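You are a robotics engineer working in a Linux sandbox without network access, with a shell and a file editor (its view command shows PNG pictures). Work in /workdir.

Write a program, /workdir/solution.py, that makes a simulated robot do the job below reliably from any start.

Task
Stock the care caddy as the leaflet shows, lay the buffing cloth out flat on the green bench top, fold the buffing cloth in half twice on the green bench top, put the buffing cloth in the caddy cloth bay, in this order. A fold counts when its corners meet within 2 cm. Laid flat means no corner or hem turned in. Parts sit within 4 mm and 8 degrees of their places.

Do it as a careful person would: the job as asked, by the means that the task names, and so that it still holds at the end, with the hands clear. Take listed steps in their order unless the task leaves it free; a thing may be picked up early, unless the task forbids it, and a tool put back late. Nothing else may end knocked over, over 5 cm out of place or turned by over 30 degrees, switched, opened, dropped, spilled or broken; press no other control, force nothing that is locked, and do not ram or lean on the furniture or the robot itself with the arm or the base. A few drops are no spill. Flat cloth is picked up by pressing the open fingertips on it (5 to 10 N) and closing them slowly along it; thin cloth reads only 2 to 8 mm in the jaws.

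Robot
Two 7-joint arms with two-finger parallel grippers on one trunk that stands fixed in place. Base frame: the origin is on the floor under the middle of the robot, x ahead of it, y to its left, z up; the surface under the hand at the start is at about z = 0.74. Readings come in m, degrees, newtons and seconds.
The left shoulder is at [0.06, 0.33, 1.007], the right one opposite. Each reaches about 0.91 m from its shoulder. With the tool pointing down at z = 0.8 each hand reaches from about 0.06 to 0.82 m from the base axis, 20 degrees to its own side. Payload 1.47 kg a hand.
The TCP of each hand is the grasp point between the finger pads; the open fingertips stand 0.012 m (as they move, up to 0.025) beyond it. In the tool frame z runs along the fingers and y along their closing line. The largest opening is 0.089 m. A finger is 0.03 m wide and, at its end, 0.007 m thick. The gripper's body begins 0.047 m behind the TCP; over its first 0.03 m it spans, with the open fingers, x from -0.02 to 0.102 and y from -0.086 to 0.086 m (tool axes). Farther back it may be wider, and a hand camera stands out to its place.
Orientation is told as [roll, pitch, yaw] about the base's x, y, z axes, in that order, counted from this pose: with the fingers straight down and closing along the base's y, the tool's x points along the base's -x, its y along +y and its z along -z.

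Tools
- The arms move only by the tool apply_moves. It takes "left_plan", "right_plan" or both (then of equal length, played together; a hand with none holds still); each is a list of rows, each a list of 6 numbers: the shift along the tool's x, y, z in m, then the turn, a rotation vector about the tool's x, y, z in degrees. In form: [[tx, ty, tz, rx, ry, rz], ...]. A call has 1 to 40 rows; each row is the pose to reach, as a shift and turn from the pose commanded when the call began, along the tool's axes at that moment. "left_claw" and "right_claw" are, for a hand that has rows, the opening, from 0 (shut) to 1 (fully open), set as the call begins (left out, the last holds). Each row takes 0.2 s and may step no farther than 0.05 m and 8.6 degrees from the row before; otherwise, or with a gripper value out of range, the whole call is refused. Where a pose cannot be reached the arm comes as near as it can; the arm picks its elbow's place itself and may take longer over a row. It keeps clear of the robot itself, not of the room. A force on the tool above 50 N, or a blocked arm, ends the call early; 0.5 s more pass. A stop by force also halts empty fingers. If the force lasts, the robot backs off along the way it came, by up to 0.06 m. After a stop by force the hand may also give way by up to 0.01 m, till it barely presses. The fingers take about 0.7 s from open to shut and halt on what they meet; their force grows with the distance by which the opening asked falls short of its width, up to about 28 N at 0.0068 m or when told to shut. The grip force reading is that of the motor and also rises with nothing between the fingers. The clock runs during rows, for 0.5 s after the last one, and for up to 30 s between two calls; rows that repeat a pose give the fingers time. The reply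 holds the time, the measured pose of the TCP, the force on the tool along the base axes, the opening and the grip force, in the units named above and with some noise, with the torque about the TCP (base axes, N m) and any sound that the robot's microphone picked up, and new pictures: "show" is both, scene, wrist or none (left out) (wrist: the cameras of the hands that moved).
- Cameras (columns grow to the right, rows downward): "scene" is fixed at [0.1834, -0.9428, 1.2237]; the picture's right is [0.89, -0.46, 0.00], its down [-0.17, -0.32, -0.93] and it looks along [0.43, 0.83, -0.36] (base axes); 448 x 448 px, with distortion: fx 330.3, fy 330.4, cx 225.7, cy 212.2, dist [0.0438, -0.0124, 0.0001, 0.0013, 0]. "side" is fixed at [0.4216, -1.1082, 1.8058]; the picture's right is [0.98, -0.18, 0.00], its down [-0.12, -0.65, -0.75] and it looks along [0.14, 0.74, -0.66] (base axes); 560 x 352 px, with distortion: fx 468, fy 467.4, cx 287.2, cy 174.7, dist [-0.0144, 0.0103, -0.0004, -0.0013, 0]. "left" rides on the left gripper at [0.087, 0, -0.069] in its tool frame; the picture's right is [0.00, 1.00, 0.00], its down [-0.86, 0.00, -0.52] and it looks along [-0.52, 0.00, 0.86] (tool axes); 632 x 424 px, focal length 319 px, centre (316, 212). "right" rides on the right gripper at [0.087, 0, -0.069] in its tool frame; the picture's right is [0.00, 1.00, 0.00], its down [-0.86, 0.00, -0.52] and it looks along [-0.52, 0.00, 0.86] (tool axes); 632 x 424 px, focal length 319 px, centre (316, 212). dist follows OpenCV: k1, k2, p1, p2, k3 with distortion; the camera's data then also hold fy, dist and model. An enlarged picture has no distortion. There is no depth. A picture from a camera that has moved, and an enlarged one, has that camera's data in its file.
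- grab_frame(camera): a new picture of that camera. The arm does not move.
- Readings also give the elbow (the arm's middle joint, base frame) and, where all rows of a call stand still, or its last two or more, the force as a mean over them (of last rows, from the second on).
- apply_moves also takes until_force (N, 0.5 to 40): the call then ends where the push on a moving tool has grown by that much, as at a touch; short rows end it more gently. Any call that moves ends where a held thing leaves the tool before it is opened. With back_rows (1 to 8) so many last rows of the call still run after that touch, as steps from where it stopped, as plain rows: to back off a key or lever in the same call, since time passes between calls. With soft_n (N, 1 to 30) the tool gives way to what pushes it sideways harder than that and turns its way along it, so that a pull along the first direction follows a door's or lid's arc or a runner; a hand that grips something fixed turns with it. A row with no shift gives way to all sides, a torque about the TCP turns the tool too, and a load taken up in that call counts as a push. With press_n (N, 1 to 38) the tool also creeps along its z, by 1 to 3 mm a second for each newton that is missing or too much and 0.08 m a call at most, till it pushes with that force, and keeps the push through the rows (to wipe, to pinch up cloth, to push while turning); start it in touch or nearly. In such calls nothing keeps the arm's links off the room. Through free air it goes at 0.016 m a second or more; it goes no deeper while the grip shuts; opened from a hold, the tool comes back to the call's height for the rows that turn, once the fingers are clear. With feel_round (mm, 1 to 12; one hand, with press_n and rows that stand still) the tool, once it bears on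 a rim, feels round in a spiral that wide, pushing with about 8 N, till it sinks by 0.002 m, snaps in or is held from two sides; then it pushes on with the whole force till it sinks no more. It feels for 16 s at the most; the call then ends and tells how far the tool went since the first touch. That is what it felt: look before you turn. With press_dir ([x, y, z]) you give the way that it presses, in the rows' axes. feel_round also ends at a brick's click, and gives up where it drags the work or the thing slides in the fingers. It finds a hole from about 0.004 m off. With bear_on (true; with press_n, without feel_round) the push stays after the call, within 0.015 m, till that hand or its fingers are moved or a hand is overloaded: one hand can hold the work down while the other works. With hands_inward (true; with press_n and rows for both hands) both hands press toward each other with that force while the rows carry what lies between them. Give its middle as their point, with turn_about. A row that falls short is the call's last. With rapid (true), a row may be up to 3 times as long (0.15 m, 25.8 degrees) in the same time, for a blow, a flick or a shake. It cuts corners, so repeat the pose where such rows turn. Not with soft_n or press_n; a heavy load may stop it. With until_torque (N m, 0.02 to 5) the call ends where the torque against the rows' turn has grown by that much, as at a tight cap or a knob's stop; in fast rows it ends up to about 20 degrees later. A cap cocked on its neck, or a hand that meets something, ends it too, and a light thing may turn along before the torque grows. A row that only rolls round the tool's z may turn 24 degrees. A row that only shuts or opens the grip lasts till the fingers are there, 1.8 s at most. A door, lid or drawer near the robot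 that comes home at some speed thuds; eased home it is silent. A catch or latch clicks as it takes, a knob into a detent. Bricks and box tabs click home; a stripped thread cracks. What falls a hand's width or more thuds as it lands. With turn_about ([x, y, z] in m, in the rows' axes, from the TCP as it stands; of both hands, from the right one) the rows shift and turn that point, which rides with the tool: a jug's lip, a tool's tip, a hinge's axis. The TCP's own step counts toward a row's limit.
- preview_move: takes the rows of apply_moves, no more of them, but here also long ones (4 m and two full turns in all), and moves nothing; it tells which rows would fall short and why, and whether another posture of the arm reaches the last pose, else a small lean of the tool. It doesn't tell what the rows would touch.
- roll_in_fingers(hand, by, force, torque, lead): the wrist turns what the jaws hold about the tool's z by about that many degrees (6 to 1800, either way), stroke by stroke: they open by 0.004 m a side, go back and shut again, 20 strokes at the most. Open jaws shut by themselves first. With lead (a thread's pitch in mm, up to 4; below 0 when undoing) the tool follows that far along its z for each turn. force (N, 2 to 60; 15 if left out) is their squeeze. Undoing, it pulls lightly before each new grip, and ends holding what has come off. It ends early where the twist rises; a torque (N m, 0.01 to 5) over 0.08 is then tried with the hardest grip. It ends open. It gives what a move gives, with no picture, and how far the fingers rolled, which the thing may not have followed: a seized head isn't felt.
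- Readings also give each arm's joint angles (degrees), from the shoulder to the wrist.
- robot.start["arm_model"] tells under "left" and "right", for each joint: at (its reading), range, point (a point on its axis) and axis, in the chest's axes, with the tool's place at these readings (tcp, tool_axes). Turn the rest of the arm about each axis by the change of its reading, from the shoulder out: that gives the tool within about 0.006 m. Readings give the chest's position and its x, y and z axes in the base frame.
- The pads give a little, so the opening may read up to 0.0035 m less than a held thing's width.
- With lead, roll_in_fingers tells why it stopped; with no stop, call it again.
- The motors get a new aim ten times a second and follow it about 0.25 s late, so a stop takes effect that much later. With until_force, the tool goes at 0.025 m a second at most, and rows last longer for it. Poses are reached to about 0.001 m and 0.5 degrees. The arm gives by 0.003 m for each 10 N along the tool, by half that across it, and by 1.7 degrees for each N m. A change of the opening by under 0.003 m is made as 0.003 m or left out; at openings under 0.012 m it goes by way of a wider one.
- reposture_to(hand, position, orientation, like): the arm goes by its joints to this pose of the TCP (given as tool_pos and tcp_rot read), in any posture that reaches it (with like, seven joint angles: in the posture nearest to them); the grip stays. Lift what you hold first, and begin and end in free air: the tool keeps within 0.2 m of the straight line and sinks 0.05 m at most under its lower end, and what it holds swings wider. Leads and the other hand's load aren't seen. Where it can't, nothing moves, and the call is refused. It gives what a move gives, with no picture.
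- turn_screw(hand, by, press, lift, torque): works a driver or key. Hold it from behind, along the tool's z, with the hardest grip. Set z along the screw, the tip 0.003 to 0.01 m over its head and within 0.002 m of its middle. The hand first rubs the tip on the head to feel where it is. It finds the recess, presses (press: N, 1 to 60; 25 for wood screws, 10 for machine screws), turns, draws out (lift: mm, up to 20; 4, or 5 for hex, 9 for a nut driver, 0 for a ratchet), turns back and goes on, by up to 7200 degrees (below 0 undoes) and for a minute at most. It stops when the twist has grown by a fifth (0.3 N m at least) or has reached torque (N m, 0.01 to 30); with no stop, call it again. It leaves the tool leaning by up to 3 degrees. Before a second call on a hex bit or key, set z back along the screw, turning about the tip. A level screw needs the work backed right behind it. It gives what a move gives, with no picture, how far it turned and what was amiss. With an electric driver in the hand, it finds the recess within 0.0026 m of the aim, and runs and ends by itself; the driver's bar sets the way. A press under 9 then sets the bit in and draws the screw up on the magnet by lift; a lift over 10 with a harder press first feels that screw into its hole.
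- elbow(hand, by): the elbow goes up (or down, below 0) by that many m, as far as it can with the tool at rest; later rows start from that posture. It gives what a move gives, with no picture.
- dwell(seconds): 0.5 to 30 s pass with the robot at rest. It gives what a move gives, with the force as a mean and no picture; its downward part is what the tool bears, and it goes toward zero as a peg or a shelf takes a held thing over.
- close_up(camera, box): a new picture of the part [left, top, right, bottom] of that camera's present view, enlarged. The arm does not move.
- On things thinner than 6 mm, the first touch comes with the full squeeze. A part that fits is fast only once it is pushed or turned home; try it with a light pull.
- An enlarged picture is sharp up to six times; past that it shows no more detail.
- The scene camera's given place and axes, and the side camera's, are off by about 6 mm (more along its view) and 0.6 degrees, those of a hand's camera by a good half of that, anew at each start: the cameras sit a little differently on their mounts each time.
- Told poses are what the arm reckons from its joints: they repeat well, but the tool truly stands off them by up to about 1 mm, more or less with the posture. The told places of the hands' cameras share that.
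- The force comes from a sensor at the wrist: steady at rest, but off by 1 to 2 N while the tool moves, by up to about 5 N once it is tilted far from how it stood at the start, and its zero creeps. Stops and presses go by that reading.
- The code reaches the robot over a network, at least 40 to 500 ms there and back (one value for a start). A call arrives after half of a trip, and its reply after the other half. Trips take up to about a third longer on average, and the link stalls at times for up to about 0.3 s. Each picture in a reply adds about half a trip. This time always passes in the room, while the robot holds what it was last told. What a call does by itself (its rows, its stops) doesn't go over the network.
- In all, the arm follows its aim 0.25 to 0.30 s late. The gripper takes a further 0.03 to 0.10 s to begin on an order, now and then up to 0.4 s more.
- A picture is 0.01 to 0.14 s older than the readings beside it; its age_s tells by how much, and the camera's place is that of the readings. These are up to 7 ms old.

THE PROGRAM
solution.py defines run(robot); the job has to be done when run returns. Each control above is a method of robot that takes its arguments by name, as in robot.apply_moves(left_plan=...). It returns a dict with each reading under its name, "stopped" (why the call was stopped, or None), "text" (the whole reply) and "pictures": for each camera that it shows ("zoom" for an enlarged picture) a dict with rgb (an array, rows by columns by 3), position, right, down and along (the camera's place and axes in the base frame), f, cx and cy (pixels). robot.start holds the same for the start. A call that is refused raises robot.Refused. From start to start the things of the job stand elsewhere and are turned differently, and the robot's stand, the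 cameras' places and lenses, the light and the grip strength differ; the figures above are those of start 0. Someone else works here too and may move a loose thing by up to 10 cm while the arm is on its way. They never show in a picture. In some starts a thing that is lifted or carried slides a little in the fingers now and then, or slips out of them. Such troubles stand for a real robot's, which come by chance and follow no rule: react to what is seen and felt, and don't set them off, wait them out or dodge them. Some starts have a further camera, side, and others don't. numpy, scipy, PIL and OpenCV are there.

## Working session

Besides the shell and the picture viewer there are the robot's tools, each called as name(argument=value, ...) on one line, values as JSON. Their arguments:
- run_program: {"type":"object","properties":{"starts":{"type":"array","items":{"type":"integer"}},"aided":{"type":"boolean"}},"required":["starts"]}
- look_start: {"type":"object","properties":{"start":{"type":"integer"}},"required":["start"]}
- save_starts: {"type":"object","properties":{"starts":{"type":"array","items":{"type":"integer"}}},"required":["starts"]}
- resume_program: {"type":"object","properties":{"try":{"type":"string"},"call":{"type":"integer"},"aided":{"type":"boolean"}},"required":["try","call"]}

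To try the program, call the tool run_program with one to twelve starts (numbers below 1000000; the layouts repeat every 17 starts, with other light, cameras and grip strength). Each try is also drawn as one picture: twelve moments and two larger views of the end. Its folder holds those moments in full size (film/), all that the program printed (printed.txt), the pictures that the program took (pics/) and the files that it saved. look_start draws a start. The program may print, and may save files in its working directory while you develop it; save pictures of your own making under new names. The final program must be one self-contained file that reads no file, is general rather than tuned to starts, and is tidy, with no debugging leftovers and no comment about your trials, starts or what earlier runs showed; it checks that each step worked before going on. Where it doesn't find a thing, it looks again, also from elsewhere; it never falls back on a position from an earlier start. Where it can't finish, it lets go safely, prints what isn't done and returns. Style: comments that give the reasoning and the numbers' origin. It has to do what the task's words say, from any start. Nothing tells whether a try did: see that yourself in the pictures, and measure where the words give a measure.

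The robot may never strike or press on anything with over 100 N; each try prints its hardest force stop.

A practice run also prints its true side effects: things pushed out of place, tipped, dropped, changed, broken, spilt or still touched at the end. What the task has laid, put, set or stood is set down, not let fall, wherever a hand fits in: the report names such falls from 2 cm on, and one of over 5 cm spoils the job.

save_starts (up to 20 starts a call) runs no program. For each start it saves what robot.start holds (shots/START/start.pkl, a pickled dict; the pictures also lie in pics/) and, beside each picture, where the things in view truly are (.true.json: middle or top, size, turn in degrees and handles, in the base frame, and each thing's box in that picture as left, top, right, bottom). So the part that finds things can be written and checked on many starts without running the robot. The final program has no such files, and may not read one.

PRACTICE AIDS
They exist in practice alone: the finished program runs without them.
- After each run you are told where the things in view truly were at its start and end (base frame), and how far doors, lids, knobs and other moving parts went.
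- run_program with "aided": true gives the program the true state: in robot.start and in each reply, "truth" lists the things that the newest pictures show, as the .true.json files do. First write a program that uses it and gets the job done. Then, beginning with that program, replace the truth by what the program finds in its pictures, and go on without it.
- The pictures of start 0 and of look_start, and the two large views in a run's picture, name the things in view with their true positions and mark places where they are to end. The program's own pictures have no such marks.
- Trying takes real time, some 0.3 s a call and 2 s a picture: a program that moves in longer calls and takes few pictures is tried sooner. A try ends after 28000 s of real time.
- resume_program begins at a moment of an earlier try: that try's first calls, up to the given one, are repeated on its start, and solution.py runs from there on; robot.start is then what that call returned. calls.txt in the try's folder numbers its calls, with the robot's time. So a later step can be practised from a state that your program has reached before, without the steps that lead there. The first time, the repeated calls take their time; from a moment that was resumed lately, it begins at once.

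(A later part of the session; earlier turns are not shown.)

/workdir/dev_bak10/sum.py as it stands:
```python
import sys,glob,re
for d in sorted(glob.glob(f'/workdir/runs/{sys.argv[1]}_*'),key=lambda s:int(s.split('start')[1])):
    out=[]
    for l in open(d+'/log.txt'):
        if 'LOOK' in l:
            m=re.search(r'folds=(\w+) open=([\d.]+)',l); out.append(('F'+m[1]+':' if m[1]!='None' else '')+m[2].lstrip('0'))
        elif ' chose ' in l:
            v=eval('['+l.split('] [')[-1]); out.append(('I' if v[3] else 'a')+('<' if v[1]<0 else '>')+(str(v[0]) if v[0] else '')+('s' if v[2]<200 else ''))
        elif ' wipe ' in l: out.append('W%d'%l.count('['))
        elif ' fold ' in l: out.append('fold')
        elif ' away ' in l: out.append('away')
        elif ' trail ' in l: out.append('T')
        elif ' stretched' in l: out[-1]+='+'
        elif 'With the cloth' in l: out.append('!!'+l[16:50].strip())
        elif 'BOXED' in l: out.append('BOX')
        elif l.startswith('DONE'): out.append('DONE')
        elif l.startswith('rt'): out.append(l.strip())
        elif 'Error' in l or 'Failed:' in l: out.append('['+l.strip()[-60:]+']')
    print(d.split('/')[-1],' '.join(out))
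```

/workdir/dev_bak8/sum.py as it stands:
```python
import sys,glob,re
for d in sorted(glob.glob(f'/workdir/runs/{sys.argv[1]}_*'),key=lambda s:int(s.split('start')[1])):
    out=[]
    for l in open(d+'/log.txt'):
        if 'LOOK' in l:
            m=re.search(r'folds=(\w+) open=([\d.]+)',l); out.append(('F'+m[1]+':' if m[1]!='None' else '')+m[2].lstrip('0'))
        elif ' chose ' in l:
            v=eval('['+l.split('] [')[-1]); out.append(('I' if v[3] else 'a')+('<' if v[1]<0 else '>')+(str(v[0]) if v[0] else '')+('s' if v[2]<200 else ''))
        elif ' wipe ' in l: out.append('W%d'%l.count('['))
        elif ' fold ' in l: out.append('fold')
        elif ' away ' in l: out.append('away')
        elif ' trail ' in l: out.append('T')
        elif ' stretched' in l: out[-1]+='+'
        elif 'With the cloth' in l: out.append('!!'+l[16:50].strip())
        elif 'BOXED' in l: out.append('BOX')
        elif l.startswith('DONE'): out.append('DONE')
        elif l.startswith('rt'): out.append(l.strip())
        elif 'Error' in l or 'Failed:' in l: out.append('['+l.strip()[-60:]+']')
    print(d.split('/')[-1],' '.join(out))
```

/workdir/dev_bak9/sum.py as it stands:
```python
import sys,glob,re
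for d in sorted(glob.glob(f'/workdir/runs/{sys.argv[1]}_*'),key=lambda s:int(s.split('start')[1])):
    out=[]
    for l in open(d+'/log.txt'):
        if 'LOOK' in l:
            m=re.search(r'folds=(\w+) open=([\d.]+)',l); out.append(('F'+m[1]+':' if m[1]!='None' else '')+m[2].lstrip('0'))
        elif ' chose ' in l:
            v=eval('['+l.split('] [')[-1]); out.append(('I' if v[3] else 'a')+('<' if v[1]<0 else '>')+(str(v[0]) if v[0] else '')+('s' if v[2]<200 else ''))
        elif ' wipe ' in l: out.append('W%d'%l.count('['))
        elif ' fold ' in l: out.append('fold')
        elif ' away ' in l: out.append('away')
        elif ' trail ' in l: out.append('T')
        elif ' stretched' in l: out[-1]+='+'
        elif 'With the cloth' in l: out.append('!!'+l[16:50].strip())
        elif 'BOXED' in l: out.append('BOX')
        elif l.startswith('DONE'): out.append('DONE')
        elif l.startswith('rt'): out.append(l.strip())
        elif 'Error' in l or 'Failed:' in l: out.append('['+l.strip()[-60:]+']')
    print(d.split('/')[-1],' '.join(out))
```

```bash
cd /workdir; python3 dev/sum.py 100; grep -h "felt\|stacked\|var \|scoop" runs/100_*/log.txt | cut -c1-170 | head -60
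```

```text
100_start51 .26 T t .38 .43 I<+ .81 W2 .84 W2 .95 W2 1.00 W1 .99 I<s+ BOX .65 I< BOX+ .84 W2 .99 W1 1.02 W2 1.01* fold F1:(26)* again F1:(26)* again F2:(110) T t .41 t .52 t .45 J+ .55 rt 1709 783.5 []
100_start52 .21 T t .31 .37 T t .33 t .37 t .24 J+ .56 I>c+ .88 W1 .94 W1 .94 T t .40 t .36 t .26 J+ .54 I>c+ .89 W2 1.00 W1 1.00* fold F1:(14)* rt 1774 810.2 []
100_start53 .24 T t .26 t .32 t .20 .29 T t .21 .28 T t .30 .34 T t .22 J t .35 J t .25 .28 T t .33 t .35 J+ .52 rt 1725 670.2 []
100_start54 .22 T t .39 J+ .50 I>+ .70 I<+ .53 I>+ .54 I<+ .53 I<+ .83 W1 .95 I>c+ .86 W2 .98 W1 1.00 I<+ BOX .89 W2 BOX .97 W2 1.00 W2 1.00 W1 1.01 rt 1723 802.2 []
100_start55 .24 T t .26 .30 T t .32 .34 T t .22 .28 T t .43 J+ .72 W1 .82 W1 .84 W1 .84 I<+ .84 W2 .88 W2 .99 W1 1.00 W1 1.01 I<+ .80 W2 .93 W2 .94 W2 .93 I>+ .87 W2 .99 rt 1726 799.9 []
100_start56 .21 T t .33 .37 T t .36 t .31 t .30 .38 I<+ .37 T t .30 t .31 t .21 J .27 T t .24 .28 T t .37 t .35 rt 1753 710.1 []
100_start58 BOX .24 I< BOX !!there is no clear way for the left arm. .23 T BOX t .15 BOX .20 T t .46 J+ .34 I< !!an arm was stopped with the cloth. .33 T t .22 BOX .26 T t .24 .35 T t .18 .25 T t .24 .28 T t .25 .29 T t .32 t .32 J t .27 rt 1839 696.7 []
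100_start59 .21 T t .47 t .37 t .30 .36 I> BOX+ .51 T t .47 t .46 t .27 .38 a>+ .43 I>s+ .32 T t .23 BOX .26 I>s+ .29 T t .32 J t .22 rt 1775 665.1 []
100_start61 .19 T t .21 .29 T t .37 t .32 .40 I<+ .72 I>c+ .66 I>c+ .91 W1+++ 1.00* fold F0:.98* fold F0:.97 W2 F0:1.01* fold F1:(9)* again F2:(79)* T t .30 BOX
100_start62 .26 T t .44 t .33 J+ .85 W1 .90 W1++ .91 W1 BOX++ .93 T BOX t .31 t .28 .33 T BOX t .27 J t .39 t .30 .32 I<+ .40 I>s+ .25 rt 1774 753.2 []
100_start63 .20 T t .31 t .31 t .33 J+ .35 T !!the arms have no clear way with the cloth. .33 T t .26 !!the right hand cannot get its camera over th [<run_path>.Failed: the cloth is not folded and in its bay] rt 1380 477.8 []
100_start66 .20 T t .23 J t .21 .27 a<+ .51 I<+ .87 W2 .98* fold F1:(17)* again F2:(221) T t .42 J+ .79 W1 .82 W1 .83 W1 .85 W1 .85 W1 .70 I>+ .83 rt 1789 734.9 []
#359 t=587 scoop l[574, 273, 742] yaw266 ln1 sw-30 F[0.6, 0.0, 4.9] w2.1 r[554, 11, 741] yaw265 ln1 sw-3 F[0.9, 0.7, 4.6] w2.1
   var along 0.01
   var taken2 0.032
   var over 0.008
#385 t=629 scoop l[318, 36, 742] yaw168 ln7 sw-45 F[-0.6, -1.7, 6.6] w2.1
   var along 0.02
   var taken2 0.028
   var over 0.004
#405 t=658 scoop l[306, 23, 742] yaw167 ln7 sw-43 F[-0.4, -0.7, 6.8] w2.8
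#395 t=786 scoop l[738, 283, 741] yaw73 ln2 sw-32 F[1.1, 0.8, 5.0] w2.2 r[665, 34, 742] yaw254 ln2 sw-6 F[0.7, -0.7, 5.1] w2.5
#263 t=614 scoop l[529, 287, 742] yaw270 ln2 sw-31 F[-0.5, -0.2, 4.6] w1.6 r[530, 28, 742] yaw271 ln2 sw-1 F[-0.8, 0.6, 5.1] w2.4
#284 t=654 scoop l[538, 288, 742] yaw270 ln2 sw-31 F[0.4, -0.4, 4.1] w1.6 r[534, 26, 741] yaw270 ln2 sw-2 F[-0.9, 0.7, 5.4] w2.4
#326 t=732 scoop l[523, 289, 742] yaw270 ln2 sw-31 F[-1.1, 0.2, 5.1] w8.0 r[529, 29, 741] yaw271 ln2 sw-3 F[-0.6, 0.7, 5.2] w2.4
   var along 0.01
   var taken2 0.036
   var over 0.008
#351 t=782 scoop l[746, 50, 744] yaw178 ln12 sw-32 F[-0.7, -1.6, 7.3] w5.2
#236 t=399 scoop l[516, 339, 741] yaw275 ln2 sw-31 F[1.6, 0.6, 3.9] w2.0 r[543, 84, 742] yaw274 ln2 sw-4 F[0.6, -0.2, 5.8] w2.0
   var along 0.02
   var taken2 0.036
   var over 0.004
#258 t=437 scoop l[328, 80, 742] yaw186 ln7 sw-36 F[-0.8, 0.6, 8.4] w8.5
```

```bash
cd /workdir; cat dev/story.py; awk '/CLOTH/{f=1} f' runs/100_start52/log.txt | grep -v "WIDE" | cut -c1-250 | head -60
```

```text
# story.py RUN_startS [from [to]]: top views and side snapshots in order
exec(open('/workdir/dev/ld.py').read())
import os
ims=[]; N=int(os.environ.get('N',330))
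for spec in sys.argv[1:]:
    run,*r=spec.split(':'); lo=int(r[0]) if r and r[0] else 0; hi=int(r[1]) if len(r)>1 else 9999
    run=run.replace('/','_start')
    fs=sorted(glob.glob(f'runs/{run}/p*r.pkl')+([] if os.environ.get('TOP') else glob.glob(f'runs/{run}/x*.pkl')),key=lambda f:int(os.path.basename(f)[1:4]))
    for f in fs:
        b=os.path.basename(f); n=int(b[1:4])
        if not lo<=n<=hi: continue
        if b[0]=='x':
            im=pickle.load(open(f,'rb'))['pic']['rgb'][:,:,::-1]; h,w=im.shape[:2]; im=np.ascontiguousarray(im[:,max(w-h,0)//2:max(w-h,0)//2+h])
        else:
            d=pickle.load(open(f,'rb'))
            if d['who'] not in ('look','enlarged') or d['pic']['f']<345: continue
            v=load(f); o=outline_of(v)
            if o is None: continue
            im=draw_outline(v,o,d['truth'].get('buffing cloth',{}).get('own_corners'),size=N,span=max(0.25,np.ptp(o.points,axis=0).max()+0.07))
        im=cv2.resize(im,(N,N),interpolation=cv2.INTER_AREA); cv2.putText(im,run.split('start')[1]+' '+b[1:-4],(4,16),0,0.5,(255,255,255),2); ims.append(im)
montage(ims,min(1980//N,len(ims)),size=(N,N)); print(len(ims))
CLOTH 140
#143 t=224 LOOK folds=None open=0.21 whole=True bay=0 neat=0 sides [199, 111, 226, 81] stray 42 mid [580, 206] truth [[522, 193, 741], [558, 101, 741], [502, 182, 759], [661, 281, 741]] 0.21 0.793 apart 
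#144 t=228 trail [668, 297, 742] [0, 1000]
#151 t=246 shut l[648, 266, 743] yaw327 ln0 sw-29 F[0.0, 0.0, 2.7] w4.7
#152 t=254 trailed l[554, 332, 755] yaw170 ln0 sw-11 F[0.2, -0.2, 0.0] w4.7
#155 t=257 LOOK folds=None open=0.31 whole=False bay=0 neat=0 sides [215, 159, 201, 141] stray 39 mid [569, 208] truth [[606, 110, 745], [495, 137, 741], [673, 231, 741], [552, 323, 749]] 0.35 0.792 apart 
#155 t=257 drawn l[553, 332, 755] yaw170 ln0 sw-11 F[0.3, -0.1, -0.1] w4.7 [241] [641, 243]
#165 t=273 LOOK folds=None open=0.37 whole=True bay=0 neat=0 sides [299, 147, 171, 154] stray 22 mid [568, 226] truth [[607, 110, 745], [495, 137, 741], [673, 231, 741], [553, 321, 751]] 0.37 0.792 apart 
#166 t=277 trail [608, 109, 742] [0, 1000]
#172 t=292 shut l[593, 147, 745] yaw201 ln0 sw-42 F[-0.1, 0.3, 2.9] w3.6
#173 t=298 trailed l[554, 333, 755] yaw170 ln0 sw-29 F[-0.2, 0.2, 0.8] w3.2
#176 t=301 LOOK folds=None open=0.33 whole=False bay=0 neat=0 sides [216, 157, 187, 153] stray 26 mid [516, 218] truth [[538, 318, 754], [538, 217, 744], [452, 94, 741], [572, 120, 743]] 0.34 0.78 apart 
#176 t=301 drawn l[554, 333, 756] yaw170 ln0 sw-29 F[-0.1, 0.0, 1.0] w3.2 [262]
#178 t=312 trailed l[554, 332, 756] yaw260 ln0 sw-46 F[0.3, -0.2, 0.0] w2.9
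#181 t=316 LOOK folds=None open=0.37 whole=False bay=0 neat=0 sides [339, 123, 185, 239] stray 61 mid [522, 160] truth [[566, 321, 742], [550, 206, 741], [489, 9, 741], [545, 144, 741]] 0.38 0.774 apart 
#181 t=316 drawn l[553, 333, 756] yaw260 ln0 sw-46 F[0.1, 0.2, 0.1] w2.9 [335] [282, 336]
#185 t=330 trailed l[553, 332, 756] yaw80 ln0 sw-27 F[0.5, 0.2, 0.4] w2.9
#188 t=333 LOOK folds=None open=0.24 whole=False bay=0 neat=0 sides [336, 193, 154, 70] stray 58 mid [544, 194] truth [[541, 346, 742], [516, 142, 790], [493, 73, 741], [610, 141, 745]] 0.27 0.792 apart 
#188 t=333 drawn l[553, 333, 756] yaw80 ln0 sw-27 F[-0.1, 0.1, 0.2] w2.9 [266] [568, 266]
#188 t=333 join [474, 79, 742] [568]
#195 t=356 shut r[509, 113, 746] yaw83 ln10 sw-1 F[-0.7, 0.5, 2.7] w3.6
#197 t=365 stretched l[430, 338, 1017] yaw270 ln1 sw-66 F[0.0, -0.2, -0.4] w2.9 r[428, 40, 1017] yaw90 ln10 sw-0 F[-0.4, 0.8, -0.2] w3.2
#199 t=370 laid l[651, 334, 756] yaw270 ln0 sw-63 F[0.0, -0.3, 1.2] w2.9 r[650, 40, 756] yaw90 ln10 sw1 F[0.0, 0.5, -0.3] w3.2
#208 t=385 LOOK folds=None open=0.56 whole=True bay=0 neat=0 sides [285, 344, 196, 253] stray 61 mid [649, 182] truth [[739, 336, 741], [567, 155, 744], [668, -18, 741], [507, 202, 741]] 0.57 0.764 apart 
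#208 t=385 chose [509, 204, 742] [667, -16, 742] [1000, 1000] [0, 1, 340]
#217 t=405 shut r[685, 23, 743] yaw301 ln0 sw-2 F[0.0, 0.3, 2.8] w3.2 l[542, 218, 741] yaw315 ln0 sw-44 F[0.9, 0.6, 2.3] w2.5
#219 t=411 stretched l[431, 287, 1016] yaw270 ln0 sw-39 F[-0.3, -0.9, -0.5] w2.5 r[430, 30, 1017] yaw270 ln0 sw-0 F[-0.2, 2.1, 0.2] w3.2
#221 t=417 laid r[680, 31, 759] yaw270 ln0 sw-1 F[-0.1, 0.1, -0.1] w3.2 l[681, 284, 757] yaw270 ln1 sw-40 F[0.6, 0.5, -0.7] w2.5
#231 t=433 LOOK folds=None open=0.88 whole=True bay=0 neat=0 sides [261, 293, 258, 292] stray 5 mid [608, 140] truth [[456, 260, 747], [507, -22, 746], [736, 12, 757], [685, 298, 742]] 0.87 0.757 apart 
#233 t=441 wipe [668, 253, 5]
#253 t=471 LOOK folds=None open=0.94 whole=False bay=0 neat=0 sides [293, 294, 270, 290] stray 26 mid [633, 150] truth [[475, 271, 746], [519, -12, 747], [801, 25, 741], [763, 303, 751]] 0.95 0.764 apart 
#254 t=479 wipe [535, 240, -138]
#270 t=503 LOOK folds=None open=0.94 whole=False bay=0 neat=0 sides [294, 293, 271, 290] stray 25 mid [631, 149] truth [[473, 266, 748], [519, -13, 746], [800, 26, 741], [759, 304, 751]] 0.95 0.764 apart 
#271 t=536 trail [762, 309, 742] [0, 1000]
#278 t=555 shut l[737, 280, 741] yaw320 ln0 sw-28 F[-0.1, 0.4, 2.4] w2.9
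#279 t=562 trailed l[553, 333, 755] yaw170 ln0 sw-7 F[-0.1, 0.6, -0.6] w2.9
#282 t=566 LOOK folds=None open=0.40 whole=False bay=0 neat=0 sides [227, 166, 264, 143] stray 45 mid [508, 188] truth [[503, 127, 751], [481, 48, 741], [527, 145, 745], [549, 318, 744]] 0.42 0.776 apart 
#282 t=566 drawn l[553, 333, 755] yaw170 ln0 sw-7 F[0.2, 1.0, -0.5] w2.9 [292] [889, 293]
#285 t=577 trailed l[553, 333, 756] yaw260 ln0 sw-10 F[0.6, 0.3, -0.4] w2.9
#289 t=582 LOOK folds=None open=0.36 whole=False bay=0 neat=0 sides [355, 154, 149, 168] stray 37 mid [506, 194] truth [[605, 209, 741], [459, 45, 741], [563, 191, 752], [568, 329, 745]] 0.39 0.779 apart 
#289 t=582 drawn l[553, 333, 756] yaw260 ln0 sw-10 F[-0.2, 0.7, -0.4] w2.9 [301] [138, 299] [196, 302]
#292 t=596 trailed l[554, 333, 756] yaw80 ln0 sw-5 F[-0.2, 0.2, -0.8] w2.9
#296 t=600 LOOK folds=None open=0.26 whole=False bay=0 neat=0 sides [171, 181, 283, 71] stray 48 mid [554, 184] truth [[477, 210, 748], [541, 94, 741], [520, 189, 750], [537, 337, 747]] 0.32 0.788 apart 
#296 t=600 drawn l[554, 333, 757] yaw80 ln0 sw-5 F[-0.1, 0.9, -0.5] w2.9 [258] [559, 259]
#296 t=600 join [603, 79, 742] [559]
#307 t=623 shut r[569, 96, 743] yaw90 ln0 sw0 F[-0.5, 0.0, 2.5] w2.5
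#309 t=632 stretched l[430, 324, 1017] yaw270 ln0 sw-67 F[-0.3, -0.5, -0.9] w2.5 r[430, 31, 1016] yaw90 ln0 sw-0 F[-0.5, 1.8, 0.0] w2.5
#311 t=638 laid l[679, 320, 755] yaw270 ln0 sw-64 F[-0.4, -0.6, -0.4] w2.5 r[678, 28, 753] yaw90 ln0 sw2 F[-0.5, 1.3, 0.4] w2.5
#322 t=655 LOOK folds=None open=0.54 whole=False bay=0 neat=0 sides [273, 347, 217, 166] stray 46 mid [671, 203] truth [[699, 144, 741], [681, 33, 741], [531, 260, 741], [779, 300, 745]] 0.54 0.781 apart 
#322 t=655 chose [531, 261, 742] [668, 28, 742] [1000, 1000] [0, 1, 340]
#331 t=675 shut r[695, 59, 747] yaw276 ln20 sw-11 F[-0.5, 0.3, 2.9] w2.2 l[569, 264, 745] yaw302 ln0 sw-44 F[0.6, 1.1, 2.8] w2.5
#333 t=680 stretched l[428, 283, 1017] yaw270 ln1 sw-43 F[-0.2, -2.0, -0.9] w2.5 r[426, 35, 1016] yaw270 ln1 sw-1 F[-0.5, 3.2, -0.2] w2.2
#335 t=686 laid r[679, 30, 754] yaw270 ln0 sw-4 F[-0.4, 5.4, 0.3] w2.2 l[681, 280, 756] yaw270 ln0 sw-43 F[-0.5, -4.3, -0.6] w2.5
#345 t=702 LOOK folds=None open=0.89 whole=True bay=0 neat=0 sides [292, 259, 294, 267] stray 6 mid [576, 153] truth [[437, 18, 746], [671, 3, 743], [688, 284, 743], [459, 302, 750]] 0.88 0.753 apart 
#345 t=702 wipe [660, 239, -3] [648, 37, 0]
#364 t=734 LOOK folds=None open=1.00 whole=False bay=0 neat=0 sides [292, 292, 293, 298] stray 9 mid [591, 152] truth [[436, 18, 746], [717, 6, 752], [748, 284, 745], [459, 302, 750]] 0.98 0.752 apart 
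#365 t=738 wipe [479, 252, 70]
#385 t=766 LOOK folds=None open=1.00 whole=True bay=0 neat=1 sides [296, 291, 294, 295] stray 10 mid [586, 192] truth [[407, 92, 746], [680, 22, 752], [766, 289, 744], [487, 367, 750]] 0.99 0.752 apart 
#385 t=766 fold [163]
#395 t=786 scoop l[738, 283, 741] yaw73 ln2 sw-32 F[1.1, 0.8, 5.0] w2.2 r[665, 34, 742] yaw254 ln2 sw-6 F[0.7, -0.7, 5.1] w2.5
```

```bash
cd /workdir; ls; ls dev; wc -l dev/*.py | tail -40; cat mk.sh
```

```text
__pycache__
dev
dev_bak1
dev_bak10
dev_bak11
dev_bak12
dev_bak2
dev_bak3
dev_bak4
dev_bak5
dev_bak6
dev_bak7
dev_bak8
dev_bak9
mk.sh
pics
runs
shots
solution.py
start0
summ.py
v
vv.sh
a_motion.py
b_view.py
both.sh
c1.py
c2.py
c_find.py
d_bench.py
dbg.py
e1.py
e2.py
e3.py
e3h.py
e4.py
e5.py
e_stock.py
ed.py
f_cloth.py
fake.py
fitik.py
g_cloth.py
h_run.py
kin0.py
ld.py
lib0.py
mkres.py
near.pkl
old_g_cloth.txt
quiet.py
r1.py
r2.py
r3.py
res.py
rows.py
show.py
story.py
sum.py
t_br.py
t_cad.py
t_cal.py
t_cm.py
t_col.py
t_col2.py
t_edge.py
t_er.py
t_f1.py
t_f2.py
t_f3.py
t_find.py
t_h2.py
t_heap.py
t_ih.py
t_item.py
t_item2.py
t_kin.py
t_l.py
t_l2.py
t_l3.py
t_lay.py
t_m.py
t_near.py
t_o.py
t_plan.py
t_prof.py
t_prof2.py
t_reach.py
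t_rect.py
t_s.py
t_tab.py
t_v.py
t_w23.py
t_who.py
t_why.py
t_why2.py
t_wood.py
t_ws.py
v.py
wr.py
x0.py
x1.py
x10.py
x11.py
x12.py
x13.py
x14.py
x15.py
x16.py
x17.py
x18.py
x19.py
x2.py
x20.py
x21.py
x22.py
x23.py
x24.py
x25.py
x26.py
x27.py
x28.py
x3.py
x4.py
x5.py
x6.py
x7.py
x8.py
x9.py
xs.py
    21 dev/t_v.py
    13 dev/t_w23.py
     4 dev/t_who.py
    31 dev/t_why.py
    19 dev/t_why2.py
    12 dev/t_wood.py
     6 dev/t_ws.py
     1 dev/v.py
    21 dev/wr.py
    25 dev/x0.py
    14 dev/x1.py
    10 dev/x10.py
    32 dev/x11.py
    14 dev/x12.py
    11 dev/x13.py
    14 dev/x14.py
    14 dev/x15.py
    10 dev/x16.py
    18 dev/x17.py
    22 dev/x18.py
    32 dev/x19.py
    21 dev/x2.py
    22 dev/x20.py
    25 dev/x21.py
    10 dev/x22.py
    55 dev/x23.py
    36 dev/x24.py
    68 dev/x25.py
    16 dev/x26.py
    37 dev/x27.py
    95 dev/x28.py
    28 dev/x3.py
    27 dev/x4.py
    36 dev/x5.py
    32 dev/x6.py
     9 dev/x7.py
    23 dev/x8.py
    18 dev/x9.py
    10 dev/xs.py
  4743 total
#!/bin/sh
cd /workdir/dev && cat [a-h]_*.py dbg.py "$@" > ../solution.py && python3 -m py_compile ../solution.py && wc -l ../solution.py
```

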